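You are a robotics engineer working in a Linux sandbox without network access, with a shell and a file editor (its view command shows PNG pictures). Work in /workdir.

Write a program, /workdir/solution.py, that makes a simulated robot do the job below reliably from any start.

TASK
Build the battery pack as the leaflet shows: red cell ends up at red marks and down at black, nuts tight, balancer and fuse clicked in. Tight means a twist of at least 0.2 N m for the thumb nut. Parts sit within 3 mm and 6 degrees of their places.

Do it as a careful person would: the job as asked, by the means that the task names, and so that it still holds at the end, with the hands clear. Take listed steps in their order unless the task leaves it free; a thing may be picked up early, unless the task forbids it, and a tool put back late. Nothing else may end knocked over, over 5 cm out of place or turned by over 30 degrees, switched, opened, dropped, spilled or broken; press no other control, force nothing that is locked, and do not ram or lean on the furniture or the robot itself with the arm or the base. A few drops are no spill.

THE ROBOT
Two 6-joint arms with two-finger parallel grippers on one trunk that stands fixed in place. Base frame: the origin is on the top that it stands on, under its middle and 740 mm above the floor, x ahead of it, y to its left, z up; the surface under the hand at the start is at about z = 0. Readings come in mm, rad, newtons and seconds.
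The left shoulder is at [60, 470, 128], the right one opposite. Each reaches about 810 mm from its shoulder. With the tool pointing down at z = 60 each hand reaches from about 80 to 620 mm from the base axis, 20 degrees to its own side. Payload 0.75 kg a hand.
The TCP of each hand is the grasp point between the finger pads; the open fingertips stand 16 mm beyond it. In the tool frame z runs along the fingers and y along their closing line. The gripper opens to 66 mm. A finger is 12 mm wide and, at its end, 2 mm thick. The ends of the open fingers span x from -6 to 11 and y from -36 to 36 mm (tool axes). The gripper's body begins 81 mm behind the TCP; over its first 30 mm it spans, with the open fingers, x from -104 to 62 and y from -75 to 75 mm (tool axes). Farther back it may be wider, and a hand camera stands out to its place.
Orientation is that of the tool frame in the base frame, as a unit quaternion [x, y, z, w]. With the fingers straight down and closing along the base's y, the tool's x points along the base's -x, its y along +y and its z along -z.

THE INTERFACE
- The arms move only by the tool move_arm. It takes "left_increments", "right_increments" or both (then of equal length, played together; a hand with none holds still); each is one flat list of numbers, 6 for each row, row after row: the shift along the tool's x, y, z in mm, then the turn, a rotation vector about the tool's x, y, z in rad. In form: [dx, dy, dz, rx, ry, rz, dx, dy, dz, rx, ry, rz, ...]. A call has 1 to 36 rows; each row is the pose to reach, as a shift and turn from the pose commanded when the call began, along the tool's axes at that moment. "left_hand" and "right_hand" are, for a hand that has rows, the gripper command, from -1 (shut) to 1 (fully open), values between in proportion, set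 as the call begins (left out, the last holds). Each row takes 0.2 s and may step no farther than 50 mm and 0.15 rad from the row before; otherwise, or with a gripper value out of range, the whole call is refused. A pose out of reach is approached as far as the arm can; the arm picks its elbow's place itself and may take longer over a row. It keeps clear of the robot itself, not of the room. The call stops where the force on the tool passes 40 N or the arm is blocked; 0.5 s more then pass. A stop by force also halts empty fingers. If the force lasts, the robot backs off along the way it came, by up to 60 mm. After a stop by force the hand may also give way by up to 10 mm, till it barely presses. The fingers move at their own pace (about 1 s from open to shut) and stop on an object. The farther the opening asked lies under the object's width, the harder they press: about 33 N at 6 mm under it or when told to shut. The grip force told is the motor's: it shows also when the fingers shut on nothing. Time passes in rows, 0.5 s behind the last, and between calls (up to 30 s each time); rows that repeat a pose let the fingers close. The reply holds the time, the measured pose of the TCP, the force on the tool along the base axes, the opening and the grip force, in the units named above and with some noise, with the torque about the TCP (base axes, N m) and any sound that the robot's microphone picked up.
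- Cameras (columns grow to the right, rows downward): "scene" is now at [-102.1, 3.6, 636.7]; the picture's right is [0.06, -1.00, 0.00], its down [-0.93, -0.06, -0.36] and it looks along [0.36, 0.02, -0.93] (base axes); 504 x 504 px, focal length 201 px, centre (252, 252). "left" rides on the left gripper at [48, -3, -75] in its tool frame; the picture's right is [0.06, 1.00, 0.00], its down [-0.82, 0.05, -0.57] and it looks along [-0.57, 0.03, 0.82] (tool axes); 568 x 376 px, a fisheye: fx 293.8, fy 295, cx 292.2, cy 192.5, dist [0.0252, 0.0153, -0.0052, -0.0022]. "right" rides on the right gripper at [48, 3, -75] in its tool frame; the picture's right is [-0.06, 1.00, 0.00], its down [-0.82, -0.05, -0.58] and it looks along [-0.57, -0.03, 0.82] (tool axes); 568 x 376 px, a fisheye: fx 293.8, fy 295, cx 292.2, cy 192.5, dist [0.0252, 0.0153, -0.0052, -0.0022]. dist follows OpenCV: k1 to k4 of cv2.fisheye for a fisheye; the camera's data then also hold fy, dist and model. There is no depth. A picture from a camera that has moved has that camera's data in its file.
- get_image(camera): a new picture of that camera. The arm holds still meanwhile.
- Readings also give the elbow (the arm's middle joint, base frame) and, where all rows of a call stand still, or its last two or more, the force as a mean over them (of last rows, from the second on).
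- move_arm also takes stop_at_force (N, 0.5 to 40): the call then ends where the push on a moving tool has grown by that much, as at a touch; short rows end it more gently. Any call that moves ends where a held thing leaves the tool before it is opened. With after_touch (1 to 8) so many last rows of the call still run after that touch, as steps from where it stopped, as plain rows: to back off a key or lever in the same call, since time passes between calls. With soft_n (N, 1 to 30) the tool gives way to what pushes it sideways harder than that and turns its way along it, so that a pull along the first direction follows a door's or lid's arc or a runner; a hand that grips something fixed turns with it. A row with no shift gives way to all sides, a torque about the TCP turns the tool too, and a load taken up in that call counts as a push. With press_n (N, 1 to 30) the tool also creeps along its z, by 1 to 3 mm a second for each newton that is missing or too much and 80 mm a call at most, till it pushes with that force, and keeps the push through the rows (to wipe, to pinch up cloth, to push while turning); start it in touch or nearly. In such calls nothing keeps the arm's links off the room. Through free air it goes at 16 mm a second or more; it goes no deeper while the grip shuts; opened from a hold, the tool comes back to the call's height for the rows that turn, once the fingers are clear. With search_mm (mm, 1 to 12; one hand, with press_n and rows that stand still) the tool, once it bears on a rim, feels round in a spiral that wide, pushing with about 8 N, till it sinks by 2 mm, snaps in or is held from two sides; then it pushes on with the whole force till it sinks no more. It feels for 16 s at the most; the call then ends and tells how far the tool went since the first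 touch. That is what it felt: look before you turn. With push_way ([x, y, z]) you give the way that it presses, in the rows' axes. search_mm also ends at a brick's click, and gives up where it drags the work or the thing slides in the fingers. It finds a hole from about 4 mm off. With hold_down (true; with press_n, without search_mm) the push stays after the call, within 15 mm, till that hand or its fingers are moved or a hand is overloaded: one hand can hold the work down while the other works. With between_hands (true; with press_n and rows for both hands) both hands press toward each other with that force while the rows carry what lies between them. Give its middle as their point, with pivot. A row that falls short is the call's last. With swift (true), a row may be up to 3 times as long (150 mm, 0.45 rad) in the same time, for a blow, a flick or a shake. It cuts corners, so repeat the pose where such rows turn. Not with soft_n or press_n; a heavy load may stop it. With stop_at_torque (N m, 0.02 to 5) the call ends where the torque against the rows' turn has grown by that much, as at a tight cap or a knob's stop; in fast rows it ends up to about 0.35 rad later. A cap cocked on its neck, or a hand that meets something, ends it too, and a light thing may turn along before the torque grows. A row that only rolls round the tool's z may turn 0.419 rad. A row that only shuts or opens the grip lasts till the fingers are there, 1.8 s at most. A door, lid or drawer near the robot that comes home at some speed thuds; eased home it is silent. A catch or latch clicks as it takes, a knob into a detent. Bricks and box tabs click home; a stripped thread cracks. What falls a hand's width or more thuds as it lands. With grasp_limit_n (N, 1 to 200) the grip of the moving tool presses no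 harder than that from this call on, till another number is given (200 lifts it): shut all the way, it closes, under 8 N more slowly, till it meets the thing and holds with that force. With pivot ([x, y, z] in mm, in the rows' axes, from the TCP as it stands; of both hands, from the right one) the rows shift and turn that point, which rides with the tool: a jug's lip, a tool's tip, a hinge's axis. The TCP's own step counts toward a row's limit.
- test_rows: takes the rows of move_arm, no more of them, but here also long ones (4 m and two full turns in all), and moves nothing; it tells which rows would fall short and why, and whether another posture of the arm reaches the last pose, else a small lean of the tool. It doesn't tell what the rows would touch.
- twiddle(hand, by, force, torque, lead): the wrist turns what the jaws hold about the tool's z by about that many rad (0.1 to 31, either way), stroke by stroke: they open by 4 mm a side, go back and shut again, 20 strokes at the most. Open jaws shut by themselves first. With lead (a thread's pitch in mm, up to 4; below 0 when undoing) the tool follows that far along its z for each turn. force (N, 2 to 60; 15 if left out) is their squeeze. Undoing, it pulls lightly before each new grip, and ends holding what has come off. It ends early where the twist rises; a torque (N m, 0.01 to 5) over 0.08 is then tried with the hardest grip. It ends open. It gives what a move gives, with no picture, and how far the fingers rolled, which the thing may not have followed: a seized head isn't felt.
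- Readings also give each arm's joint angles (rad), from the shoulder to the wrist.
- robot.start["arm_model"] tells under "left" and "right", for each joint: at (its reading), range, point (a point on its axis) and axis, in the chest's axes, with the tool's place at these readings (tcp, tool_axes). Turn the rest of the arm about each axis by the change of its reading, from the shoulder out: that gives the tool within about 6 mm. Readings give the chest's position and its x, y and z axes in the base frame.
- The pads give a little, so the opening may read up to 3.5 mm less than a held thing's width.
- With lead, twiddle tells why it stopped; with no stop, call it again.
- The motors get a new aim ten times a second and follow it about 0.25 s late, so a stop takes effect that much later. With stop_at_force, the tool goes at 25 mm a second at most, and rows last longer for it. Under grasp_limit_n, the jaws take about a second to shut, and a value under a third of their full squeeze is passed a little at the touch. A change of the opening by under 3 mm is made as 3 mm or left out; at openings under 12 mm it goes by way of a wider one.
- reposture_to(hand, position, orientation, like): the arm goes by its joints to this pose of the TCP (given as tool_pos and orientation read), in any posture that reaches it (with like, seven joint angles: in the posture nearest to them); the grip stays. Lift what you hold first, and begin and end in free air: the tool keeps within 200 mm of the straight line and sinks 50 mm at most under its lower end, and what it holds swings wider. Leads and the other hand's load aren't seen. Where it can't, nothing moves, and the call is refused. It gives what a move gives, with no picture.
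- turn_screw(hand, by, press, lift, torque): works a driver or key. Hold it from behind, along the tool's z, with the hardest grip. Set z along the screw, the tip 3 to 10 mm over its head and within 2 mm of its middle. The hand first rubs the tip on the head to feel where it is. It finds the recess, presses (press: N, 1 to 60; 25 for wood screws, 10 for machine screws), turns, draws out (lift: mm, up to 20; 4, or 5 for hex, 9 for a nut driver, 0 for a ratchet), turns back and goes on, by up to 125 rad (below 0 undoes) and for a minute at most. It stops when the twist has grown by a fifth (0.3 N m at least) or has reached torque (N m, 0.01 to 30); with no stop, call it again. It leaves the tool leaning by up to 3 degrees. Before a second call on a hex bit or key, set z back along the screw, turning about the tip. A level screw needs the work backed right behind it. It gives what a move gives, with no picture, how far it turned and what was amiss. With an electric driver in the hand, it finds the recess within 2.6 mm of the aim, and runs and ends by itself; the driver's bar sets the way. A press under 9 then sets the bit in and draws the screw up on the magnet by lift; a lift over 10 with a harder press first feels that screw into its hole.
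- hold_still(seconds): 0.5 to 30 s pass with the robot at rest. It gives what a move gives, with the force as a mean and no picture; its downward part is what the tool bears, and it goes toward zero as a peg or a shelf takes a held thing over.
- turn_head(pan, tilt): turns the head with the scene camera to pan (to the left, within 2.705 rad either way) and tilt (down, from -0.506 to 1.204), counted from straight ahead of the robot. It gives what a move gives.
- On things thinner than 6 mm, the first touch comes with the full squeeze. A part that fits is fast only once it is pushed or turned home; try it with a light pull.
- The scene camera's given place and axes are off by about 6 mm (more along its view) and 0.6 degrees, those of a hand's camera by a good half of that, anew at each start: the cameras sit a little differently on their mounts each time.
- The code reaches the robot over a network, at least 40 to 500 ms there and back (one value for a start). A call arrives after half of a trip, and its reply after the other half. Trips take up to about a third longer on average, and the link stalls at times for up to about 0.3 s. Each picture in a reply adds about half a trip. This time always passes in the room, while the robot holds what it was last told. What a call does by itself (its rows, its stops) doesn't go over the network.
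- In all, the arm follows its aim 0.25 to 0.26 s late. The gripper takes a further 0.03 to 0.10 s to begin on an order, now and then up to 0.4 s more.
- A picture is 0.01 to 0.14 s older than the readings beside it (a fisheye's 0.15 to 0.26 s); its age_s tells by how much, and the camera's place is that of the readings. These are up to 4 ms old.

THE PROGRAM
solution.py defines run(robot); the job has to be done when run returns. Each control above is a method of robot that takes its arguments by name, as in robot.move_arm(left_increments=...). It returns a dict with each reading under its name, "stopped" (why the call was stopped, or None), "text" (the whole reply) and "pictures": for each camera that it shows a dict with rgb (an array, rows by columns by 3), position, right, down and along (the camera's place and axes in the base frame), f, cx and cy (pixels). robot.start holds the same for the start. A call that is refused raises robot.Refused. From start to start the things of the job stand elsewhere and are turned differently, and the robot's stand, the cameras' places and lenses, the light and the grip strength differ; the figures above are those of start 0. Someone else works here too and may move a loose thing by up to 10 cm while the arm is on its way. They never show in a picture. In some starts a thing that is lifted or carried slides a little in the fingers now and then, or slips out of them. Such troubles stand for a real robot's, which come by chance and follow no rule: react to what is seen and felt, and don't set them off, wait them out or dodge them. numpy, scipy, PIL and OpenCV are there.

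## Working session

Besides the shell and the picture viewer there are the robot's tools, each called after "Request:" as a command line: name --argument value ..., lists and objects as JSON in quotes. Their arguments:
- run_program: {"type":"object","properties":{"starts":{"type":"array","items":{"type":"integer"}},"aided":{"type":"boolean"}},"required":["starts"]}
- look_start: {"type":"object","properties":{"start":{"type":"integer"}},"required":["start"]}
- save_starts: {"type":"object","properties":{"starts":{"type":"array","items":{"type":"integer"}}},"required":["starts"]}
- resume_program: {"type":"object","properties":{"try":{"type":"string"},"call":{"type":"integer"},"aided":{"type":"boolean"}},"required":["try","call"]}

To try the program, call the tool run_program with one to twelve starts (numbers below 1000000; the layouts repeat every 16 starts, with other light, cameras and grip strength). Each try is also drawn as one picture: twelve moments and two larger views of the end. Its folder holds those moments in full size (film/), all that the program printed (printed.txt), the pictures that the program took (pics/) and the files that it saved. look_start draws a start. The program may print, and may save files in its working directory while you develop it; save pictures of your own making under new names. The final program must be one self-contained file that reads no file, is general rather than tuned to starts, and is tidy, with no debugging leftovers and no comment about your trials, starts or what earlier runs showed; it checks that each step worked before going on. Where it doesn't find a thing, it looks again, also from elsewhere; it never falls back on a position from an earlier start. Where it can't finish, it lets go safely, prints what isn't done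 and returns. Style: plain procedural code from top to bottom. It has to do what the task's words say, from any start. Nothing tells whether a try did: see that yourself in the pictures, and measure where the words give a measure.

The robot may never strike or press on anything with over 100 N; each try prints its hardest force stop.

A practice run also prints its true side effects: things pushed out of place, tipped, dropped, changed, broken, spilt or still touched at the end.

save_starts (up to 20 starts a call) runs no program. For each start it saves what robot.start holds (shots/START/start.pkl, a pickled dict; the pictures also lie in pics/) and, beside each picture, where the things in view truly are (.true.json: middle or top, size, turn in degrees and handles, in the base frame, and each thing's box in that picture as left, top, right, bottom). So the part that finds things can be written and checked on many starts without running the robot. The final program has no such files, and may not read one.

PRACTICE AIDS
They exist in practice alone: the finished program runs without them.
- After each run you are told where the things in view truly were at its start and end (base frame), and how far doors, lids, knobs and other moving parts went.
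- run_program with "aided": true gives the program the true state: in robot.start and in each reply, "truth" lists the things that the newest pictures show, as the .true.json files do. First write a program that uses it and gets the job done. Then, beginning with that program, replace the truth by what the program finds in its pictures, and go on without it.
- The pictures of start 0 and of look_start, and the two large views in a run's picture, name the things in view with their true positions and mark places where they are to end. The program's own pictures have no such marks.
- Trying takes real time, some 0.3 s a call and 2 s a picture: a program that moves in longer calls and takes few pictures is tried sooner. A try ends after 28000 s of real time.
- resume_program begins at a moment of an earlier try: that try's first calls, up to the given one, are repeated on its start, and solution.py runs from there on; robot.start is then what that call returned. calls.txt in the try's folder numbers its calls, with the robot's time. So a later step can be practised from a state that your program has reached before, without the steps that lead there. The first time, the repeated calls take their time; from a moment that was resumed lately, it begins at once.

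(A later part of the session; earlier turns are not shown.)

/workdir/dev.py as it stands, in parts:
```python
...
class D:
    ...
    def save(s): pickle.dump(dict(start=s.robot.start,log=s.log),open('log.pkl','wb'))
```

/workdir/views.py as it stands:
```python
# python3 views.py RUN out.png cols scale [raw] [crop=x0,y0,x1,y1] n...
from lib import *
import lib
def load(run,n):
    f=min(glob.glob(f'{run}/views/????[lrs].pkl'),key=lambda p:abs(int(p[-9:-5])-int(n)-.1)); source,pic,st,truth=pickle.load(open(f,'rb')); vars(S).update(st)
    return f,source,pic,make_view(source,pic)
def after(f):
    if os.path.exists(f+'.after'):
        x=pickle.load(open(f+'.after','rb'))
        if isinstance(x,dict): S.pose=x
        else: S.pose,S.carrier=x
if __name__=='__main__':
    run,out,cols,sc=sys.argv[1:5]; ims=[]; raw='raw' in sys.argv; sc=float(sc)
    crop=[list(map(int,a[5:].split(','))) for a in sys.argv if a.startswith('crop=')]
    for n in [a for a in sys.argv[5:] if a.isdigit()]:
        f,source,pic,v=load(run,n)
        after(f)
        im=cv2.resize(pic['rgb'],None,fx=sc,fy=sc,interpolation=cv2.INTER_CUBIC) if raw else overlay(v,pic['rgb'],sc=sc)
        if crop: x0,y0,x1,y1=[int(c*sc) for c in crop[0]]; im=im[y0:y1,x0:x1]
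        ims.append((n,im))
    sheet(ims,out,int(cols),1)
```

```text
Setback: no grip gets the link 3 to its place
Stopped: no grip gets the link 3 to its place. Not done: link, bar, nut, nut, tight nuts, balancer, fuse
   [242] move r r20  t=506.2 p=[224.3, -385.3, 199.5] F=[4.0, 3.4, 4.0] gap=25.2  
                                                                                                                                                                                                                                                                                                                                                                                                                                                                                                                                                                                                                                                                                                                                                                                                                                                                                                                                                                                                                                                                                                                                                                                                                                                                                                                                                                                                                                                                                                                                                                                                                                                                                                                                                                                                                                                                                                                                                                            
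real 1243 calls 242

start 19: the program ran to its end; ended at 749 s after 406 calls; force stops 0; side effects: none; picture: runs/026_start19/film.png
truly, at the start (base frame, mm): pack base middle [170.0, 107.0, 58.0], turned -95.0 degrees; round cell middle [254.0, 369.0, 40.0], turned -96.0 degrees; round cell middle [204.0, 426.0, 40.0], turned -46.0 degrees; round cell middle [194.0, 322.0, 40.0], turned 4.0 degrees; round cell middle [249.0, 317.0, 40.0], turned 54.0 degrees; round cell middle [199.0, 374.0, 40.0], turned 104.0 degrees; round cell middle [259.0, 421.0, 40.0], turned 154.0 degrees; cell frame middle [50.0, 226.0, 12.0], turned -94.0 degrees; clamp bar middle [26.0, -198.0, 5.0], turned -123.0 degrees; cell link middle [178.0, -188.0, 15.0], turned -74.0 degrees; cell link middle [201.0, -256.0, 15.0], turned -70.0 degrees; cell link middle [225.0, -324.0, 15.0], turned -66.0 degrees; thumb nut middle [301.0, -269.0, 15.0], turned -71.0 degrees; thumb nut middle [283.0, -323.0, 15.0], turned -71.0 degrees; balancer module middle [252.0, -159.0, 30.0], turned -71.0 degrees; fuse middle [273.0, -219.0, 26.0], turned -71.0 degrees
truly, at the end (base frame, mm): pack base middle [170.0, 107.0, 58.0], turned -95.0 degrees; round cell middle [185.0, 30.0, 50.0], turned -91.0 degrees; cell frame middle [192.0, 105.0, 84.0], turned -95.0 degrees; clamp bar middle [192.0, 105.0, 104.0], turned -96.0 degrees; thumb nut middle [202.0, 212.0, 116.0], turned 133.0 degrees; thumb nut middle [176.0, 9.0, 117.0], turned -116.0 degrees; balancer module middle [252.0, -159.0, 30.0], turned -71.0 degrees; fuse middle [273.0, -219.0, 26.0], turned -71.0 degrees; cell carrier middle [226.0, 371.0, 12.0], turned -96.0 degrees; pack parts board middle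 [239.0, -243.0, 11.0], turned -71.0 degrees; notebook middle [510.0, -420.0, 7.0], turned 5.0 degrees; safety goggles middle [510.0, 580.0, 37.0], turned -100.0 degrees; leaflet middle [471.0, 79.0, 133.0], turned -90.0 degrees
p [ 0.   1.6  1.4 10.  -0.   0. ] (0.1s)
   <405> FIND nut 2 True [160.3  85.8  21.4] (3.0s)
Setback: no grip gets the nut 2 to its place
Setback: no grip gets the nut 2 to its place
Setback: no grip gets the nut 2 to its place
Setback: no grip gets the nut 2 to its place
Setback: no grip gets the nut 2 to its place
Setback: no grip gets the nut 2 to its place
Setback: no grip gets the nut 2 to its place
Stopped: no grip gets the nut 2 to its place. Not done: nut, tight nuts, balancer, fuse
   [406] move r r21  t=748.7 p=[226.4, -373.3, 202.1] F=[4.9, 3.4, 4.1] gap=66.1  
                                                                                                                                                                                                                                                                                                                                                                                                                                                                                                                                                                                                                                                                                                                                                                                                                                                                                                                                                                                                                                                                                                                                                                                                                                                                                                                                                                                                                                                                                                                                                                                                                                                        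                                                                                                                                                                                                                                                                                                                    
real 1895 calls 406

start 20: the program ran to its end; ended at 860 s after 428 calls; force stops 0; side effects: none; picture: runs/026_start20/film.png
truly, at the start (base frame, mm): pack base middle [174.0, 16.0, 58.0], turned -98.0 degrees; round cell middle [210.0, 306.0, 40.0], turned -83.0 degrees; round cell middle [148.0, 351.0, 40.0], turned -33.0 degrees; round cell middle [160.0, 248.0, 40.0], turned 17.0 degrees; round cell middle [216.0, 254.0, 40.0], turned 67.0 degrees; round cell middle [154.0, 300.0, 40.0], turned 117.0 degrees; round cell middle [204.0, 358.0, 40.0], turned 167.0 degrees; cell frame middle [51.0, 210.0, 12.0], turned -98.0 degrees; clamp bar middle [-4.0, -233.0, 5.0], turned -101.0 degrees; cell link middle [123.0, -214.0, 15.0], turned -72.0 degrees; cell link middle [149.0, -282.0, 15.0], turned -68.0 degrees; cell link middle [174.0, -349.0, 15.0], turned -64.0 degrees; thumb nut middle [249.0, -292.0, 15.0], turned -69.0 degrees; thumb nut middle [232.0, -346.0, 15.0], turned -69.0 degrees; balancer module middle [197.0, -183.0, 30.0], turned -69.0 degrees; fuse middle [219.0, -242.0, 26.0], turned -69.0 degrees
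truly, at the end (base frame, mm): pack base middle [174.0, 16.0, 58.0], turned -98.0 degrees; round cell middle [185.0, -62.0, 50.0], turned -78.0 degrees; cell frame middle [196.0, 13.0, 84.0], turned -98.0 degrees; clamp bar middle [195.0, 12.0, 104.0], turned -98.0 degrees; thumb nut middle [211.0, 119.0, 116.0], turned 126.0 degrees; thumb nut middle [180.0, -94.0, 119.0], turned -90.0 degrees; balancer module middle [197.0, -183.0, 30.0], turned -69.0 degrees; fuse middle [219.0, -242.0, 26.0], turned -69.0 degrees; cell carrier middle [181.0, 303.0, 12.0], turned -84.0 degrees; pack parts board middle [186.0, -267.0, 11.0], turned -69.0 degrees; safety goggles middle [460.0, 530.0, 37.0], turned -100.0 degrees; notebook middle [460.0, -470.0, 7.0], turned 5.0 degrees; leaflet middle [442.0, 46.0, 133.0], turned -90.0 degrees
 [ 6.9 -0.8  0.   0.   0.  -0. ] (0.3s)
   <427> FIND nut 1 True [171.6 -62.5  22.5] (6.8s)
Setback: no grip gets the nut 1 to its place
Setback: no grip gets the nut 1 to its place
Setback: no grip gets the nut 1 to its place
Setback: no grip gets the nut 1 to its place
Setback: no grip gets the nut 1 to its place
Setback: no grip gets the nut 1 to its place
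Setback: no grip gets the nut 1 to its place
Stopped: no grip gets the nut 1 to its place. Not done: nut, tight nuts, balancer, fuse
   [428] move r r18  t=860.2 p=[217.9, -380.0, 209.3] F=[3.2, -0.1, 1.3] gap=65.5  
                                                                                                                                                                                                                                                                                                                                                                                                                                                                                                                                                                                                                                                                                                                                                                                                                                                                                                                                                                                                                                                                                                                                                                                                                                                                                                                                                                                                                                                                                                                                                                                                                                                                                                                                                                                                                                                                                                                                                                            
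real 2146 calls 428

start 21: the program ran to its end; ended at 408 s after 192 calls; force stops 0; side effects: none; picture: runs/026_start21/film.png
truly, at the start (base frame, mm): pack base middle [202.0, 16.0, 58.0], turned -83.0 degrees; round cell middle [189.0, 283.0, 40.0], turned -98.0 degrees; round cell middle [141.0, 342.0, 40.0], turned -48.0 degrees; round cell middle [127.0, 239.0, 40.0], turned 2.0 degrees; round cell middle [182.0, 231.0, 40.0], turned 52.0 degrees; round cell middle [134.0, 291.0, 40.0], turned 102.0 degrees; round cell middle [197.0, 334.0, 40.0], turned 152.0 degrees; cell frame middle [39.0, 184.0, 12.0], turned -75.0 degrees; clamp bar middle [23.0, -212.0, 5.0], turned -117.0 degrees; cell link middle [214.0, -193.0, 15.0], turned -88.0 degrees; cell link middle [221.0, -264.0, 15.0], turned -84.0 degrees; cell link middle [227.0, -336.0, 15.0], turned -80.0 degrees; thumb nut middle [315.0, -300.0, 15.0], turned -85.0 degrees; thumb nut middle [284.0, -349.0, 15.0], turned -85.0 degrees; balancer module middle [293.0, -182.0, 30.0], turned -85.0 degrees; fuse middle [299.0, -245.0, 26.0], turned -85.0 degrees
truly, at the end (base frame, mm): pack base middle [202.0, 16.0, 58.0], turned -83.0 degrees; round cell middle [223.0, 33.0, 50.0], turned -112.0 degrees; round cell middle [226.0, 4.0, 50.0], turned -63.0 degrees; round cell middle [215.0, 93.0, 50.0], turned 2.0 degrees; round cell middle [219.0, 63.0, 50.0], turned 38.0 degrees; round cell middle [230.0, -26.0, 50.0], turned 27.0 degrees; round cell middle [233.0, -56.0, 50.0], turned -80.0 degrees; cell frame middle [224.0, 18.0, 84.0], turned -83.0 degrees; clamp bar middle [23.0, -212.0, 5.0], turned -117.0 degrees; cell link middle [256.0, -197.0, 15.0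], turned -86.0 degrees; cell link middle [221.0, -264.0, 15.0], turned -84.0 degrees; cell link middle [227.0, -336.0, 15.0], turned -80.0 degrees; thumb nut middle [315.0, -300.0, 15.0], turned -85.0 degrees; thumb nut middle [284.0, -349.0, 15.0], turned -85.0 degrees; balancer module middle [293.0, -182.0, 30.0], turned -85.0 degrees; fuse middle [299.0, -245.0, 26.0], turned -85.0 degrees

   <191> FIND link 2 True [ 254.7 -202.5    7.8] (3.4s)
Setback: no grip gets the link 2 to its place
Setback: no grip gets the link 2 to its place
Setback: no grip gets the link 2 to its place
Setback: no grip gets the link 2 to its place
Setback: no grip gets the link 2 to its place
Setback: no grip gets the link 2 to its place
Setback: no grip gets the link 2 to its place
Stopped: no grip gets the link 2 to its place. Not done: link, link, link, bar, nut, nut, tight nuts, balancer, fuse
   [192] move r r14  t=407.6 p=[230.9, -370.6, 200.1] F=[3.6, 4.6, 3.4] gap=65.9  
                                                                                                                                                                                                                                                                                                                                                                                                                                                                                                                                                                                                                                                                                                                                                                                                                                                                                                                                                                                                                                                                                                                                                                                                                                                                                                                                                                                                                                                                                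                                                                                                                                                                                                                                                                                                                                                                                                                                                                                            
real 1037 calls 192

start 22: the program ran to its end; ended at 2807 s after 1490 calls; force stops 5, the hardest at 47 N; side effects: none; picture: runs/026_start22/film.png
truly, at the start (base frame, mm): pack base middle [203.0, 95.0, 58.0], turned -93.0 degrees; round cell middle [250.0, 348.0, 40.0], turned -102.0 degrees; round cell middle [207.0, 411.0, 40.0], turned -52.0 degrees; round cell middle [184.0, 309.0, 40.0], turned -2.0 degrees; round cell middle [239.0, 297.0, 40.0], turned 48.0 degrees; round cell middle [195.0, 360.0, 40.0], turned 98.0 degrees; round cell middle [261.0, 399.0, 40.0], turned 148.0 degrees; cell frame middle [-13.0, 224.0, 12.0], turned -96.0 degrees; clamp bar middle [64.0, -237.0, 5.0], turned -85.0 degrees; cell link middle [151.0, -152.0, 15.0], turned -84.0 degrees; cell link middle [162.0, -223.0, 15.0], turned -80.0 degrees; cell link middle [173.0, -294.0, 15.0], turned -76.0 degrees; thumb nut middle [258.0, -254.0, 15.0], turned -81.0 degrees; thumb nut middle [230.0, -304.0, 15.0], turned -81.0 degrees; balancer module middle [229.0, -137.0, 30.0], turned -81.0 degrees; fuse middle [239.0, -199.0, 26.0], turned -81.0 degrees
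truly, at the end (base frame, mm): pack base middle [203.0, 96.0, 58.0], turned -93.0 degrees; round cell middle [226.0, 110.0, 50.0], turned -138.0 degrees; round cell middle [224.0, 80.0, 50.0], turned -124.0 degrees; round cell middle [230.0, 170.0, 50.0], turned -24.0 degrees; round cell middle [228.0, 140.0, 50.0], turned 12.0 degrees; round cell middle [223.0, 50.0, 50.0], turned 78.0 degrees; round cell middle [221.0, 20.0, 50.0], turned -87.0 degrees; cell frame middle [225.0, 96.0, 84.0], turned -93.0 degrees; clamp bar middle [225.0, 96.0, 104.0], turned -93.0 degrees; thumb nut middle [231.0, 203.0, 116.0], turned 66.0 degrees; thumb nut middle [219.0, -13.0, 116.0], turned 161.0 degrees; balancer module middle [285.0, -467.0, 22.0], turned 174.0 degrees; fuse middle [239.0, -199.0, 26.0], turned -81.0 degrees; cell carrier middle [222.0, 354.0, 12.0], turned -102.0 degrees; pack parts board middle [202.0, -217.0, 11.0], turned -81.0 degrees; notebook middle [510.0, -420.0, 7.0], turned 5.0 degrees
: the balancer isn't seen in the other hand. Not done: balancer, fuse
   [1487] move r r36  t=2797.3 p=[257.7, -387.6, 177.0] F=[-3.1, 1.7, -2.8] gap=12.9  stops so far: 5, the hardest at 47 N
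   [1488] move r r13  t=2800.7 p=[267.5, -469.6, 47.1] F=[0.0, 2.6, 3.8] gap=12.9  stops so far: 5, the hardest at 47 N
   [1489] move r r2 {'right_hand': 1.0} t=2802.9 p=[267.0, -469.3, 47.1] F=[-1.4, -0.5, -0.3] gap=65.5  stops so far: 5, the hardest at 47 N
   [1490] move r r17  t=2807.2 p=[237.0, -375.6, 195.7] F=[-3.8, -4.2, -4.3] gap=65.5  stops so far: 5, the hardest at 47 N
                                                                                                                                                                                                                                                                                                                                                                                                                                                                                                                                                                                                                                                                                                                                                                                                                                                                                                                                                                                                                                                                                                                                                                                                                                                                                                                                                                                                                                                                                                                                                                                                                                                                                                                                                                                                                                                                                                                                                                            
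real 7046 calls 1490

start 23: the program ran to its end; ended at 1187 s after 666 calls; force stops 0; side effects: none; picture: runs/026_start23/film.png
truly, at the start (base frame, mm): pack base middle [209.0, 47.0, 58.0], turned -76.0 degrees; round cell middle [259.0, 353.0, 40.0], turned -56.0 degrees; round cell middle [183.0, 364.0, 40.0], turned -6.0 degrees; round cell middle [242.0, 278.0, 40.0], turned 44.0 degrees; round cell middle [288.0, 310.0, 40.0], turned 94.0 degrees; round cell middle [213.0, 321.0, 40.0], turned 144.0 degrees; round cell middle [230.0, 396.0, 40.0], turned -166.0 degrees; cell frame middle [19.0, 198.0, 12.0], turned -83.0 degrees; clamp bar middle [23.0, -211.0, 5.0], turned -80.0 degrees; cell link middle [165.0, -171.0, 15.0], turned -101.0 degrees; cell link middle [155.0, -242.0, 15.0], turned -97.0 degrees; cell link middle [146.0, -314.0, 15.0], turned -93.0 degrees; thumb nut middle [238.0, -299.0, 15.0], turned -98.0 degrees; thumb nut middle [198.0, -339.0, 15.0], turned -98.0 degrees; balancer module middle [245.0, -179.0, 30.0], turned -98.0 degrees; fuse middle [236.0, -241.0, 26.0], turned -98.0 degrees
truly, at the end (base frame, mm): pack base middle [208.0, 46.0, 58.0], turned -77.0 degrees; round cell middle [240.0, 8.0, 50.0], turned -92.0 degrees; round cell middle [233.0, 37.0, 50.0], turned -42.0 degrees; round cell middle [212.0, 124.0, 50.0], turned 23.0 degrees; round cell middle [226.0, 66.0, 50.0], turned 124.0 degrees; round cell middle [247.0, -21.0, 50.0], turned -163.0 degrees; cell frame middle [229.0, 52.0, 84.0], turned -77.0 degrees; clamp bar middle [229.0, 52.0, 104.0], turned -77.0 degrees; cell link middle [243.0, -7.0, 92.0], turned -77.0 degrees; thumb nut middle [204.0, 157.0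, 116.0], turned -115.0 degrees; thumb nut middle [254.0, -54.0, 116.0], turned -104.0 degrees; balancer module middle [160.0, 92.0, 34.0], turned -77.0 degrees; fuse middle [186.0, -15.0, 30.0], turned -77.0 degrees; cell carrier middle [235.0, 338.0, 12.0], turned -56.0 degrees; pack parts board middle [196.0, -249.0, 11.0], turned -98.0 degrees; safety goggles middle [510.0, 530.0, 37.0], turned -100.0 degrees
7 p=[224.7, -378.3, 201.6] F=[5.2, 3.6, 4.0] gap=20.6  
   [664] move l r22 {'left_hand': 1.0} t=1179.9 p=[229.7, 55.2, 242.3] F=[-5.8, 11.6, -6.1] gap=66.1  
   <665> left offsets [ 0.8  0.5 -0.  -2.7 -0.8 -3.7]
   <665> base: 0.93  step [ 0.5  1.4  0.2  0.2 -0.  -0.2] (1.0s)
   <665> bar: 0.63  step [ 0.3  0.1 -0.2 -0.1  0.2  0. ] (0.1s)
   <665> balancer: 0.80  step [-0.2 -0.1 -0.   0.2  0.2  0.1] (0.1s)
   <665> fuse: 0.67  step [-0.1 -0.6  0.7 -0.3  0.1 -0. ] (0.1s)
The pack is built.
   [666] move l r22  t=1186.6 p=[220.9, 376.5, 202.2] F=[4.2, -3.1, 3.3] gap=66.1  
                                                                                                                                                                                                                                                                                                                                                                                                                                                                                                                                                                                                                                                                                                                                                                                                                                                                                                                                                                                                                                                                                                                                                                                                                                                                                                                                                                                                                                                            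                                                                                                                                                                                                                                                                                                                                                                                                                                                                                                                
real 2939 calls 666

start 24: the program ran to its end; ended at 855 s after 429 calls; force stops 0; side effects: none; picture: runs/026_start24/film.png
truly, at the start (base frame, mm): pack base middle [222.0, -15.0, 58.0], turned -87.0 degrees; round cell middle [198.0, 251.0, 40.0], turned -105.0 degrees; round cell middle [157.0, 315.0, 40.0], turned -55.0 degrees; round cell middle [130.0, 215.0, 40.0], turned -5.0 degrees; round cell middle [184.0, 201.0, 40.0], turned 45.0 degrees; round cell middle [143.0, 265.0, 40.0], turned 95.0 degrees; round cell middle [211.0, 301.0, 40.0], turned 145.0 degrees; cell frame middle [9.0, 228.0, 12.0], turned -69.0 degrees; clamp bar middle [-15.0, -217.0, 5.0], turned -101.0 degrees; cell link middle [199.0, -237.0, 15.0], turned -89.0 degrees; cell link middle [204.0, -308.0, 15.0], turned -85.0 degrees; cell link middle [208.0, -380.0, 15.0], turned -81.0 degrees; thumb nut middle [296.0, -348.0, 15.0], turned -86.0 degrees; thumb nut middle [264.0, -395.0, 15.0], turned -86.0 degrees; balancer module middle [279.0, -228.0, 30.0], turned -86.0 degrees; fuse middle [283.0, -291.0, 26.0], turned -86.0 degrees
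truly, at the end (base frame, mm): pack base middle [221.0, -15.0, 58.0], turned -87.0 degrees; round cell middle [242.0, 1.0, 50.0], turned -117.0 degrees; round cell middle [244.0, -29.0, 50.0], turned 83.0 degrees; round cell middle [238.0, 61.0, 50.0], turned -1.0 degrees; round cell middle [240.0, 31.0, 50.0], turned 14.0 degrees; round cell middle [246.0, -59.0, 50.0], turned 98.0 degrees; round cell middle [247.0, -88.0, 50.0], turned -81.0 degrees; cell frame middle [243.0, -13.0, 84.0], turned -87.0 degrees; clamp bar middle [243.0, -13.0, 104.0], turned -87.0 degrees; thumb nut middle [237.0, 94.0, 117.0], turned 128.0 degrees; thumb nut middle [250.0, -121.0, 121.0], turned 156.0 degrees; balancer module middle [279.0, -228.0, 30.0], turned -86.0 degrees; fuse middle [283.0, -291.0, 26.0], turned -86.0 degrees; pack parts board middle [244.0, -306.0, 11.0], turned -86.0 degrees; cell carrier middle [169.0, 259.0, 12.0], turned -105.0 degrees; safety goggles middle [510.0, 480.0, 37.0], turned -100.0 degrees
-0.   2.5  2.4 17.5 -0.   0. ] (0.3s)
   <428> FIND nut 2 True [ 253.  -169.8   12.9] (9.4s)
Setback: no grip gets the nut 2 to its place
Setback: no grip gets the nut 2 to its place
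Setback: no grip gets the nut 2 to its place
Setback: no grip gets the nut 2 to its place
Setback: no grip gets the nut 2 to its place
Setback: no grip gets the nut 2 to its place
Setback: no grip gets the nut 2 to its place
Stopped: no grip gets the nut 2 to its place. Not done: nut, tight nuts, balancer, fuse
   [429] move r r17  t=854.9 p=[220.5, -372.7, 202.6] F=[4.0, 2.7, 3.2] gap=65.9  
                                                                                                                                                                                                                                                                                                                                                                                                                                                                                                                                                                                                                                                                                                                                                                                                                                                                                                                                                                                                                                                                                                                                                                                                                                                                                                                                                                                                                                                                                                                                                                                                                                                                                                                                                                                                                                                                                                                                                                            
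real 2150 calls 429

start 25: the program ran to its end; ended at 994 s after 443 calls; force stops 0; side effects: none; picture: runs/026_start25/film.png
truly, at the start (base frame, mm): pack base middle [215.0, 12.0, 58.0], turned -92.0 degrees; round cell middle [210.0, 268.0, 40.0], turned -103.0 degrees; round cell middle [168.0, 331.0, 40.0], turned -53.0 degrees; round cell middle [143.0, 230.0, 40.0], turned -3.0 degrees; round cell middle [198.0, 217.0, 40.0], turned 47.0 degrees; round cell middle [155.0, 281.0, 40.0], turned 97.0 degrees; round cell middle [222.0, 318.0, 40.0], turned 147.0 degrees; cell frame middle [11.0, 175.0, 12.0], turned -63.0 degrees; clamp bar middle [3.0, -238.0, 5.0], turned -77.0 degrees; cell link middle [153.0, -254.0, 15.0], turned -64.0 degrees; cell link middle [188.0, -317.0, 15.0], turned -60.0 degrees; cell link middle [222.0, -380.0, 15.0], turned -56.0 degrees; thumb nut middle [288.0, -313.0, 15.0], turned -61.0 degrees; thumb nut middle [279.0, -369.0, 15.0], turned -61.0 degrees; balancer module middle [222.0, -212.0, 30.0], turned -61.0 degrees; fuse middle [252.0, -267.0, 26.0], turned -61.0 degrees
truly, at the end (base frame, mm): pack base middle [215.0, 12.0, 58.0], turned -92.0 degrees; round cell middle [238.0, 26.0, 50.0], turned -113.0 degrees; round cell middle [237.0, -4.0, 50.0], turned -87.0 degrees; round cell middle [240.0, 86.0, 50.0], turned -3.0 degrees; round cell middle [239.0, 56.0, 50.0], turned 11.0 degrees; round cell middle [236.0, -34.0, 50.0], turned 77.0 degrees; round cell middle [234.0, -64.0, 50.0], turned -85.0 degrees; cell frame middle [237.0, 11.0, 84.0], turned -92.0 degrees; clamp bar middle [237.0, 11.0, 104.0], turned -92.0 degrees; thumb nut middle [241.0, 119.0, 116.0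], turned 134.0 degrees; thumb nut middle [233.0, -97.0, 119.0], turned -78.0 degrees; balancer module middle [222.0, -212.0, 30.0], turned -61.0 degrees; fuse middle [252.0, -267.0, 26.0], turned -61.0 degrees; notebook middle [510.0, -520.0, 7.0], turned 5.0 degrees; cell carrier middle [182.0, 276.0, 12.0], turned -104.0 degrees; safety goggles middle [510.0, 480.0, 37.0], turned -100.0 degrees
 -1.1  -1.4 -25.4  -0.4  -0.1] (0.0s)
   <442> FIND nut 2 True [ 326.6 -362.5   20.9] (1.3s)
Setback: no grip gets the nut 2 to its place
Setback: no grip gets the nut 2 to its place
Setback: no grip gets the nut 2 to its place
Setback: no grip gets the nut 2 to its place
Setback: no grip gets the nut 2 to its place
Setback: no grip gets the nut 2 to its place
Setback: no grip gets the nut 2 to its place
Stopped: no grip gets the nut 2 to its place. Not done: nut, tight nuts, balancer, fuse
   [443] move l r11  t=993.4 p=[235.9, 383.0, 204.4] F=[4.1, -3.7, 3.5] gap=65.8  
                                                                                                                                                                                                                                                                                                                                                                                                                                                                                                                                                                                                                                                                                                                                                                                                                                                                                                                                                                                                                                                                                                                                                                                                                                                                                                                                                                                                                                                                            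                                                                                                                                                                                                                                                                                                                                                                                                                                                                                                
real 2329 calls 443

start 26: the program ran to its end; ended at 2981 s after 1645 calls; force stops 2, the hardest at 47 N; side effects: none; picture: runs/026_start26/film.png
truly, at the start (base frame, mm): pack base middle [214.0, 51.0, 58.0], turned -90.0 degrees; round cell middle [273.0, 301.0, 40.0], turned -104.0 degrees; round cell middle [231.0, 365.0, 40.0], turned -54.0 degrees; round cell middle [206.0, 264.0, 40.0], turned -4.0 degrees; round cell middle [260.0, 251.0, 40.0], turned 46.0 degrees; round cell middle [218.0, 315.0, 40.0], turned 96.0 degrees; round cell middle [285.0, 352.0, 40.0], turned 146.0 degrees; cell frame middle [76.0, 195.0, 12.0], turned -111.0 degrees; clamp bar middle [60.0, -182.0, 5.0], turned -68.0 degrees; cell link middle [214.0, -146.0, 15.0], turned -102.0 degrees; cell link middle [203.0, -217.0, 15.0], turned -98.0 degrees; cell link middle [192.0, -288.0, 15.0], turned -94.0 degrees; thumb nut middle [285.0, -276.0, 15.0], turned -99.0 degrees; thumb nut middle [243.0, -315.0, 15.0], turned -99.0 degrees; balancer module middle [294.0, -156.0, 30.0], turned -99.0 degrees; fuse middle [284.0, -218.0, 26.0], turned -99.0 degrees
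truly, at the end (base frame, mm): pack base middle [214.0, 52.0, 58.0], turned -90.0 degrees; round cell middle [236.0, 68.0, 50.0], turned -135.0 degrees; round cell middle [236.0, 38.0, 50.0], turned -100.0 degrees; round cell middle [236.0, 7.0, 50.0], turned 66.0 degrees; round cell middle [236.0, -23.0, 50.0], turned -86.0 degrees; cell frame middle [236.0, 53.0, 84.0], turned -90.0 degrees; clamp bar middle [236.0, 53.0, 104.0], turned -90.0 degrees; thumb nut middle [236.0, 160.0, 116.0], turned -160.0 degrees; thumb nut middle [236.0, -56.0, 116.0], turned 162.0 degrees; balancer module middle [258.0, -461.0, 22.0], turned 175.0 degrees; fuse middle [284.0, -219.0, 26.0], turned -99.0 degrees; cell carrier middle [245.0, 309.0, 12.0], turned -104.0 degrees; pack parts board middle [242.0, -224.0, 11.0], turned -99.0 degrees; safety goggles middle [510.0, 530.0, 37.0], turned -100.0 degrees; notebook middle [510.0, -470.0, 7.0], turned 5.0 degrees; leaflet middle [469.0, 89.0, 133.0], turned -86.0 degrees
 <1642> bar: out of sight
   <1642> balancer: 0.78  step [-0.1 -0.3 -0.  -0.4  0.1  0.1] (0.1s)
Setback: the balancer doesn't go in
Stopped: the balancer doesn't go in. Not done: balancer, fuse
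   [1643] move r r34  t=2974.9 p=[247.4, -459.8, 37.4] F=[0.5, 1.3, 13.9] gap=12.9  stops so far: 2, the hardest at 47 N
   [1644] move r r2 {'right_hand': 1.0} t=2976.7 p=[246.0, -459.8, 35.2] F=[1.4, -1.8, 2.6] gap=66.0  stops so far: 2, the hardest at 47 N
   [1645] move r r18  t=2981.1 p=[220.5, -379.5, 198.6] F=[-4.1, -3.4, -5.0] gap=66.0  stops so far: 2, the hardest at 47 N
                                                                                                                                                                                                                                                                                                                                                                                                                                                                                                                                                                                                                                                                                                                                                                                                                                                                                                                                                                                                                                                                                                                                                                                                                                                                                                                                                                                                                                                                                                                                                                                                                                                                                                                                                                                                                                                                                                                                                                            
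real 7507 calls 1645

start 27: the program ran to its end; ended at 593 s after 316 calls; force stops 0; side effects: none; picture: runs/026_start27/film.png
truly, at the start (base frame, mm): pack base middle [178.0, 1.0, 58.0], turned -94.0 degrees; round cell middle [310.0, 255.0, 40.0], turned -90.0 degrees; round cell middle [254.0, 307.0, 40.0], turned -40.0 degrees; round cell middle [254.0, 203.0, 40.0], turned 10.0 degrees; round cell middle [310.0, 203.0, 40.0], turned 60.0 degrees; round cell middle [254.0, 255.0, 40.0], turned 110.0 degrees; round cell middle [310.0, 307.0, 40.0], turned 160.0 degrees; cell frame middle [122.0, 284.0, 12.0], turned -106.0 degrees; clamp bar middle [-3.0, -183.0, 5.0], turned -80.0 degrees; cell link middle [183.0, -257.0, 15.0], turned -78.0 degrees; cell link middle [201.0, -326.0, 15.0], turned -74.0 degrees; cell link middle [220.0, -396.0, 15.0], turned -70.0 degrees; thumb nut middle [300.0, -346.0, 15.0], turned -75.0 degrees; thumb nut middle [278.0, -399.0, 15.0], turned -75.0 degrees; balancer module middle [259.0, -233.0, 30.0], turned -75.0 degrees; fuse middle [276.0, -294.0, 26.0], turned -75.0 degrees
truly, at the end (base frame, mm): pack base middle [178.0, 2.0, 58.0], turned -94.0 degrees; round cell middle [196.0, -45.0, 50.0], turned -125.0 degrees; round cell middle [199.0, -15.0, 50.0], turned -89.0 degrees; round cell middle [205.0, 74.0, 50.0], turned -8.0 degrees; round cell middle [204.0, 45.0, 50.0], turned 25.0 degrees; round cell middle [201.0, 14.0, 50.0], turned 75.0 degrees; round cell middle [194.0, -75.0, 50.0], turned -91.0 degrees; cell frame middle [200.0, 0.0, 84.0], turned -94.0 degrees; clamp bar middle [-3.0, -183.0, 5.0], turned -80.0 degrees; cell link middle [205.0, 60.0, 92.0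], turned -94.0 degrees; cell link middle [201.0, -326.0, 15.0], turned -74.0 degrees; cell link middle [201.0, 0.0, 92.0], turned -95.0 degrees; thumb nut middle [300.0, -346.0, 15.0], turned -75.0 degrees; thumb nut middle [278.0, -399.0, 15.0], turned -75.0 degrees; balancer module middle [259.0, -233.0, 30.0], turned -75.0 degrees; fuse middle [276.0, -294.0, 26.0], turned -75.0 degrees
  0.1] (0.5s)
   <313> link 3: 0.51  step [ 0.   0.  -0.3  0.  -0.   0.1] (0.0s)
   [314] move r r4  t=589.7 p=[204.8, -324.7, 43.5] F=[0.4, 2.9, 3.8] gap=60.0  
   <315> right offsets [-0.2 -0.3  0.3 -0.2  0.6  0.5]
   <315> parts tray: 0.78  step [-0.   0.8 -0.1  0.2 -0.  -0.1] (0.3s)
   <315> link 3: 0.38 NOT SEEN step [-0. -0.  0. -0. -0. -0.] (0.1s)
Setback: the link 3 isn't where it was
Stopped: the link 3 isn't where it was. Not done: link, bar, nut, nut, tight nuts, balancer, fuse
   [316] move r r12  t=593.1 p=[229.7, -378.5, 201.8] F=[0.3, -1.3, -4.8] gap=60.0  
                                                                                                                                                                                                                                                                                                                                                                                                                                                                                                                                                                                                                                                                                                                                                                                                                                                                                                                                                                                                                                                                                                                                                                                                                                                                                                                                                                                                                                                                                   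                                                                                                                                                                                                                                                                                                                                                                                                                                                                                         
real 1457 calls 316
```

```bash
cd /workdir; for s in 16 17 18 19 20 21 22 23 24 25 26 27; do echo "=== $s"; grep -E '^(---|Setback|Stopped|Traceback)' runs/026_start$s/printed.txt | awk '/^---/{step=$2" "$3; next}{print step": "$0}' | uniq -c | cut -c1-170 | head -14; done; for f in /tmp/q?.txt; do echo "== $f"; grep -E '^(---|Setback|Stopped|Traceback|EVENT|The pack|Not seen)' $f | tr '\n' ';' | cut -c1-900; echo; done
```

```text
=== 16
      1 12 nut: Setback: the fingers slid off the nut 2
      1 12 nut: Setback: the fingers missed the nut 2
      6 12 nut: Setback: no grip gets the nut 2 to its place
      1 12 nut: Stopped: no grip gets the nut 2 to its place. Not done: nut, tight nuts, balancer, fuse
=== 17
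=== 18
      8 9 link: Setback: no grip gets the link 3 to its place
      1 9 link: Stopped: no grip gets the link 3 to its place. Not done: link, bar, nut, nut, tight nuts, balancer, fuse
=== 19
      1 12 nut: Setback: the fingers missed the nut 2
      7 12 nut: Setback: no grip gets the nut 2 to its place
      1 12 nut: Stopped: no grip gets the nut 2 to its place. Not done: nut, tight nuts, balancer, fuse
=== 20
      1 12 nut: Setback: the fingers missed the nut 1
      7 12 nut: Setback: no grip gets the nut 1 to its place
      1 12 nut: Stopped: no grip gets the nut 1 to its place. Not done: nut, tight nuts, balancer, fuse
=== 21
      1 7 link: Setback: the link 2 isn't where it was
      7 7 link: Setback: no grip gets the link 2 to its place
      1 7 link: Stopped: no grip gets the link 2 to its place. Not done: link, link, link, bar, nut, nut, tight nuts, balancer, fuse
=== 22
      3 13 tight: Setback: the fingers missed the nut 2
      1 14 balancer: Setback: the balancer doesn't go in
      1 14 balancer: Setback: stopped in row 2 (right hand): the force on the tool passed its limit at 40 N (the readings are from after the stop); the commanded pose is 
      1 14 balancer: Setback: stopped in row 2 (right hand): the force on the tool passed its limit at 47 N (the readings are from after the stop); the commanded pose is 
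      1 14 balancer: Setback: the balancer isn't seen in the other hand
      1 14 balancer: Setback: stopped in row 2 (right hand): the force on the tool passed its limit at 40 N (the readings are from after the stop); the commanded pose is 
      1 14 balancer: Setback: stopped in row 2 (right hand): the force on the tool passed its limit at 44 N (the readings are from after the stop); the commanded pose is 
      1 14 balancer: Setback: stopped in row 2 (right hand): the force on the tool passed its limit at 40 N (the readings are from after the stop); the commanded pose is 
      1 14 balancer: Setback: the balancer isn't seen in the other hand
      1 14 balancer: Stopped: the balancer isn't seen in the other hand. Not done: balancer, fuse
=== 23
      2 12 nut: Setback: the pack isn't where it was
=== 24
      1 12 nut: Setback: the fingers missed the nut 2
      7 12 nut: Setback: no grip gets the nut 2 to its place
      1 12 nut: Stopped: no grip gets the nut 2 to its place. Not done: nut, tight nuts, balancer, fuse
=== 25
      1 6 frame: Setback: the frame slipped out
      1 12 nut: Setback: the fingers missed the nut 2
      7 12 nut: Setback: no grip gets the nut 2 to its place
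      1 12 nut: Stopped: no grip gets the nut 2 to its place. Not done: nut, tight nuts, balancer, fuse
=== 26
      2 13 tight: Setback: the fingers missed the nut 2
      2 14 balancer: Setback: the balancer doesn't go in
      1 14 balancer: Setback: stopped in row 2 (right hand): the force on the tool passed its limit at 41 N (the readings are from after the stop); the commanded pose is 
      1 14 balancer: Setback: stopped in row 2 (right hand): the force on the tool passed its limit at 47 N (the readings are from after the stop); the commanded pose is 
      4 14 balancer: Setback: the balancer doesn't go in
      1 14 balancer: Stopped: the balancer doesn't go in. Not done: balancer, fuse
=== 27
      8 9 link: Setback: the link 3 isn't where it was
      1 9 link: Stopped: the link 3 isn't where it was. Not done: link, bar, nut, nut, tight nuts, balancer, fuse
== /tmp/q1.txt
--- 0 cell;EVENT drop:cell:-110:-20:0:5 [ 59.8 277.9  10.4];Setback: the cell 1 slipped out;Traceback (most recent call last):;

== /tmp/q2.txt
--- 0 link;EVENT drop:link:20:10:8:25 [ 143.2 -204.    22.1];Setback: the link 1 slipped out;EVENT drop:link:-120:40:0:47 [  25.3 -171.2    7.9];Setback: the link 1 slipped out;Setback: no grip gets the link 1 to its place;Setback: no grip gets the link 1 to its place;Setback: no grip gets the link 1 to its place;Setback: no grip gets the link 1 to its place;Setback: no grip gets the link 1 to its place;Setback: no grip gets the link 1 to its place;Stopped: no grip gets the link 1 to its place. Not done: link, link, link;

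== /tmp/q3.txt
--- 0 balancer;EVENT drop:balancer:-30:10:8:45 [ 257.6 -190.8   15. ];Setback: the balancer slipped out;Setback: no grip gets the balancer to its place;Setback: no grip gets the balancer to its place;Setback: no grip gets the balancer to its place;Setback: no grip gets the balancer to its place;Setback: no grip gets the balancer to its place;Setback: no grip gets the balancer to its place;Setback: no grip gets the balancer to its place;Stopped: no grip gets the balancer to its place. Not done: balancer, fuse;

== /tmp/q4.txt
--- 0 frame;EVENT move:frame:-40:70:0:0;Setback: the frame isn't where it was;EVENT move:base:30:-60:0:40;Setback: the pack isn't where it was;--- 1 link;Setback: the link 1 isn't where it was;Setback: the link 1 isn't where it was;Setback: the pack isn't where it was;Setback: the pack isn't where it was;Setback: the pack isn't where it was;Setback: the pack isn't where it was;Setback: the pack isn't where it was;Setback: the pack isn't where it was;Stopped: the pack isn't where it was. Not done: link;

== /tmp/q5.txt
--- 0 nut;EVENT drop:nut:10:20:8:1 [ 248.  -278.8   22.1];Setback: the nut 1 slipped out;Traceback (most recent call last):;
```

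```bash
cd /workdir; cat sh.sh; grep -n -E "^(--- 12|Setback)" runs/026_start19/printed.txt | head -3; awk '/^--- 12/{f=1} f' runs/026_start19/printed.txt | grep -v offsets | cut -c1-220 | head -90
```

```text
#!/bin/bash
# sh.sh RUN_startN from to
awk -v a=$2 -v b=${3:-99999} 'match($0,/^ +[[<]([0-9]+)/,m){n=m[1]+0} n>=a&&n<=b' runs/$1/printed.txt | grep -vE 'offsets|out of sight|^ *$' | sed -E "s/TRUE pack base \[([^]]*)\] \[[^]]*\]/B \1/; s/TRUE clamp bar/bar/; s/TRUE thumb nut/nut/g; s/move //; s/\.0([], ;])/\1/g; s/'(left|right)_hand'/h/; s/(\.[0-9]{3})[0-9]+/\1/g; s/ +/ /g; s/\([0-9.]+s\)//; s/'stop_at_torque'/tq/" | cut -c1-${W:-200}
667:--- 12 nut
726:Setback: the fingers missed the nut 2
742:Setback: no grip gets the nut 2 to its place
--- 12 nut
   [369] move l r33  t=657.6 p=[232.8, 382.1, 200.7] F=[4.4, -2.9, 2.6] gap=41.5  
   [370] move r r13 {'right_hand': 0.2666666666666666} t=660.8 p=[280.7, -319.6, 84.7] F=[1.5, 0.0, 3.3] gap=41.8  
   <371> parts tray: 0.86  step [-0.2 -0.5 -0.5  0.4  0.1 -0.2] (0.3s)
   <371> nut 2: 0.79  step [ 0.4 -0.2 -0.7  0.1 -0.1 -7.4] (0.4s)
   [372] move r r4  t=663.1 p=[281.3, -319.3, 44.0] F=[1.3, 1.6, 3.7] gap=41.8  
   <373> parts tray: 0.97  step [-1.1  0.6  0.4  0.  -0.4  0.2] (0.5s)
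   <373> nut 2: 0.71  step [ 0.3 -0.  -0.1 -0.   0.1 -2.2] (0.4s)
   [374] move r r2  t=665.1 p=[280.7, -321.0, 43.2] F=[-5.2, -3.1, -1.3] gap=41.8  
   [375] move r r4  t=666.5 p=[283.3, -319.9, 29.6] F=[2.1, 0.7, 4.3] gap=41.8  
   [376] move r r2 {'right_hand': -1.0} t=667.9 p=[282.5, -319.5, 28.6] F=[-0.9, 1.3, 4.1] gap=24.9  
   [377] move r r5  t=669.6 p=[282.0, -319.1, 53.9] F=[-1.4, 0.7, -7.3] gap=24.9  
   [378] move r r18  t=674.1 p=[177.1, -2.2, 164.0] F=[-3.6, -14.3, -4.0] gap=24.9  
   <379> base: 0.74  step [-0.4 -0.7  1.3 -0.1  0.2 -0.3] (1.1s)
   <379> frame: 0.49 NOT SEEN step [-0.  0.  0. -0.  0.  0.] (0.2s)
   <379> bar: 0.89  step [-1.1  0.6 -0.3 -0.3 -0.7  0. ] (0.2s)
   <379> nut 2: 0.89  step [-0.2 -0.1 -0.9  0.5  2.5 -0. ] (0.6s)
   [380] move r r3  t=677.6 p=[175.3, -0.4, 148.0] F=[5.1, 12.6, 1.4] gap=24.9  
   <381> base: 0.68  step [ 0.4 -0.  -0.4 -0.  -0.  -0.1] (0.4s)
   <381> frame: 0.49 NOT SEEN step [ 0.  0.  0.  0. -0. -0.] (0.2s)
   <381> bar: 0.82  step [-0.1 -0.   0.1 -0.  -0.1  0. ] (0.1s)
   <381> nut 2: 0.89  step [-0.1  0.   0.1  0.1  0.1 -0. ] (0.1s)
   [382] move r r2  t=679.5 p=[176.4, -0.8, 146.8] F=[5.4, 13.2, 0.4] gap=24.9  
   [383] move r r2  t=680.5 p=[175.5, -1.1, 148.8] F=[-0.4, -3.0, -4.7] gap=24.9  
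   [384] move r r4  t=681.9 p=[175.0, 0.6, 145.8] F=[-0.8, -6.3, 0.4] gap=24.9  
   [385] move r r3  t=683.1 p=[175.4, 0.6, 139.9] F=[0.1, -2.7, 1.6] gap=24.9  
   <386> base: 0.67  step [ 0.1  0.1 -0.1 -0.   0.  -0. ] (0.2s)
   <386> frame: 0.51  step [ 0.  -0.1 -0.   0.   0.  -0. ] (0.1s)
   <386> bar: 0.83  step [-0.1  0.1  0.  -0.  -0.   0. ] (0.1s)
   <386> nut 2: 0.83  step [-0.1  0.   0.2  0.  -0.2 -0. ] (0.6s)
   [387] move r r9 {'stop_at_torque': 0.45} t=686.8 p=[175.7, 0.5, 138.2] F=[1.1, -3.3, 1.1] gap=24.9  
TURN nut 2 lim 0.45 stop False twist 0.10 count 114.57
   [388] move r r2 {'right_hand': 0.2727272727272727} t=688.1 p=[174.5, 0.7, 138.3] F=[0.6, 1.3, 1.6] gap=41.8  
   [389] move r r2 {'right_hand': 0.2727272727272727} t=689.1 p=[174.4, 0.7, 138.1] F=[0.7, 0.7, 1.6] gap=41.8  
   [390] move r r14  t=692.5 p=[174.0, 0.3, 137.3] F=[0.7, 2.9, 2.3] gap=41.8  
   <391> base: 0.61  step [-4.4 -0.9  3.3  0.3  0.4  2.1] (1.0s)
   <391> frame: 0.50  step [-0.2 -0.1  0.5  0.  -0.2 -0. ] (0.2s)
   <391> bar: 0.82  step [ 0.  -0.  -0.6 -0.  -0.1 -0. ] (0.1s)
HEIGHT 116.5 114.6
   [392] move r r3  t=695.1 p=[174.1, -1.0, 143.8] F=[-4.3, -13.3, -2.9] gap=41.8  
   [393] move r r1  t=695.9 p=[174.3, -0.9, 143.7] F=[-3.8, -13.0, -3.1] gap=41.8  
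   [394] move r r2 {'right_hand': -1.0} t=697.3 p=[174.6, -0.6, 143.9] F=[-3.2, -8.8, 0.1] gap=21.8  
   [395] move r r14 {'stop_at_torque': 0.15} t=700.7 p=[176.1, 0.2, 144.1] F=[0.1, -2.7, -0.1] gap=21.2  
TURN nut 2 lim 0.15 stop False twist 0.02 count 113.69
   [396] move r r2 {'right_hand': 0.2727272727272727} t=701.9 p=[176.2, 0.3, 144.1] F=[-1.4, -7.4, -1.8] gap=42.0  
   [397] move r r14  t=705.3 p=[176.0, -0.0, 144.0] F=[-1.9, -7.3, -1.6] gap=42.0  
   <398> base: 0.54  step [ 1.5 -0.1 -0.5 -0.1 -0.1 -0.1] (0.2s)
   <398> frame: 0.49 NOT SEEN step [ 0.  0.  0. -0.  0.  0.] (0.1s)
   <398> bar: 0.80  step [ 0.5 -0.2  0.4  0.1  0.  -0.2] (0.1s)
HEIGHT 109.25 113.7
   [399] move r r1  t=706.8 p=[176.3, 0.6, 144.1] F=[-1.2, -6.0, -0.9] gap=42.0  
   [400] move r r2 {'right_hand': -1.0} t=708.4 p=[176.3, 1.2, 145.2] F=[-1.7, -1.5, 0.5] gap=0.0  
Setback: the fingers missed the nut 2
   [401] move r r36 {'right_hand': 1.0} t=716.6 p=[197.9, -27.7, 238.3] F=[-1.8, -3.5, -1.2] gap=66.1  
   [402] move r r10 {'right_hand': 1.0} t=719.2 p=[201.3, -35.2, 254.1] F=[-6.8, -12.1, -6.6] gap=66.1  
   <403> base: 0.82  step [ 3.4 -2.1 -3.7 -0.7  0.4 -1.5] (1.0s)
   <403> base: 0.81  step [-0.  -0.  -0.  -0.   0.1 -0. ] (0.2s)
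   <403> nut 2: 0.18 NOT SEEN step [0. 0. 0. 0. 0. 0.] (0.6s)
   [404] move r r8 {'right_hand': 1.0} t=723.3 p=[206.4, -4.5, 195.8] F=[0.7, -1.2, 2.5] gap=66.1  
   <405> base: 0.87  step [-0.3  0.4  0.   0.   0.2  0. ] (0.3s)
   <405> FIND nut 2 False [    0.     0. -5000.] (0.0s)
   <405> FIND nut 2 False [    0.     0. -5000.] (2.8s)
   <405> FIND nut 2 False [    0.     0. -5000.] (2.8s)
   <405> FIND nut 2 False [    0.     0. -5000.] (0.0s)
   <405> nut 2: 0.75  step [ 0.   1.6  1.4 10.  -0.   0. ] (0.1s)
   <405> FIND nut 2 True [160.3  85.8  21.4] (3.0s)
Setback: no grip gets the nut 2 to its place
Setback: no grip gets the nut 2 to its place
Setback: no grip gets the nut 2 to its place
Setback: no grip gets the nut 2 to its place
Setback: no grip gets the nut 2 to its place
Setback: no grip gets the nut 2 to its place
Setback: no grip gets the nut 2 to its place
Stopped: no grip gets the nut 2 to its place. Not done: nut, tight nuts, balancer, fuse
   [406] move r r21  t=748.7 p=[226.4, -373.3, 202.1] F=[4.9, 3.4, 4.1] gap=66.1  
                                                                                                                                                                                                                            
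real 1895 calls 406
```

```bash
cd /workdir; cat mv.py; python3 mv.py a 3 1 026_19:386,391,398,403,405
```

```text
# mv.py out cols scale [raw] [crop=] RUN_start:n ...
from views import *
out,cols,sc=sys.argv[1:4]; sc=float(sc); ims=[]; crop=[list(map(int,a[5:].split(','))) for a in sys.argv if a.startswith('crop=')]
for a in sys.argv[4:]:
    if ':' not in a: continue
    r,ns=a.split(':')
    for n in ns.split(','):
        f,source,pic,v=load('runs/'+r.replace('_','_start'),n)
        if 'before' not in sys.argv: after(f)
        im=cv2.resize(pic['rgb'],None,fx=sc,fy=sc,interpolation=cv2.INTER_CUBIC) if 'raw' in sys.argv else overlay(v,pic['rgb'],sc=sc)
        if crop: x0,y0,x1,y1=[int(c*sc) for c in crop[0]]; im=im[y0:y1,x0:x1]
        ims.append((f'{r}:{n}',im))
sheet(ims,'v/'+out+'.png',int(cols),1)
```

View /workdir/v/a.png

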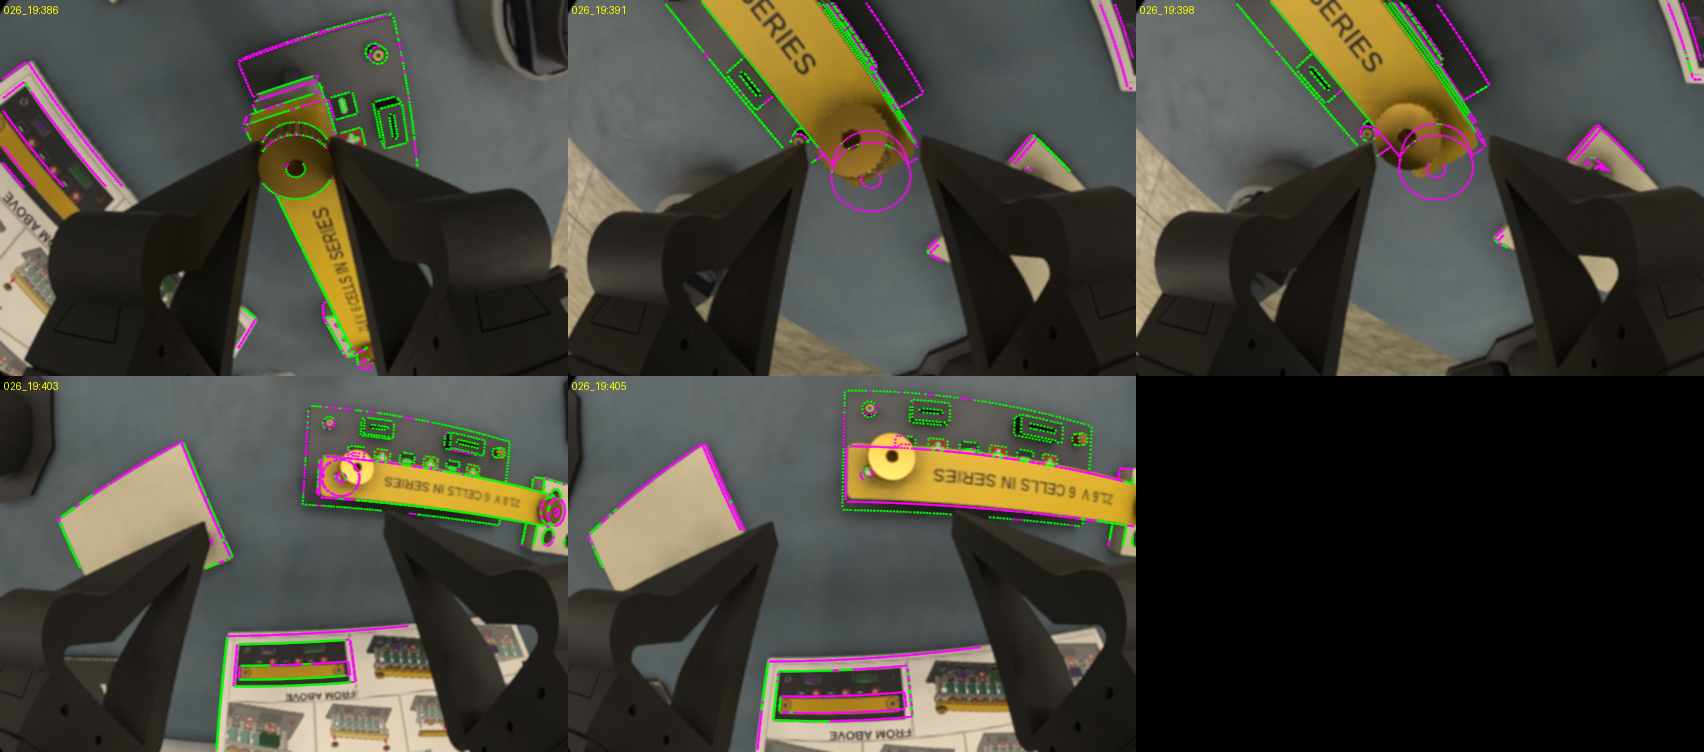

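```bash
cd /workdir; python3 mv.py a 3 2.4 crop=180,0,420,230 026_19:379,381,386; python3 mv.py b 3 2.4 raw crop=180,0,420,230 026_19:379,381,386; python3 -c "
from PIL import Image
a,b=Image.open('v/a.png'),Image.open('v/b.png'); c=Image.new('RGB',(a.width,a.height*2)); c.paste(a,(0,0)); c.paste(b,(0,a.height)); c.save('v/a.png')"
```

```text
(no output)
```

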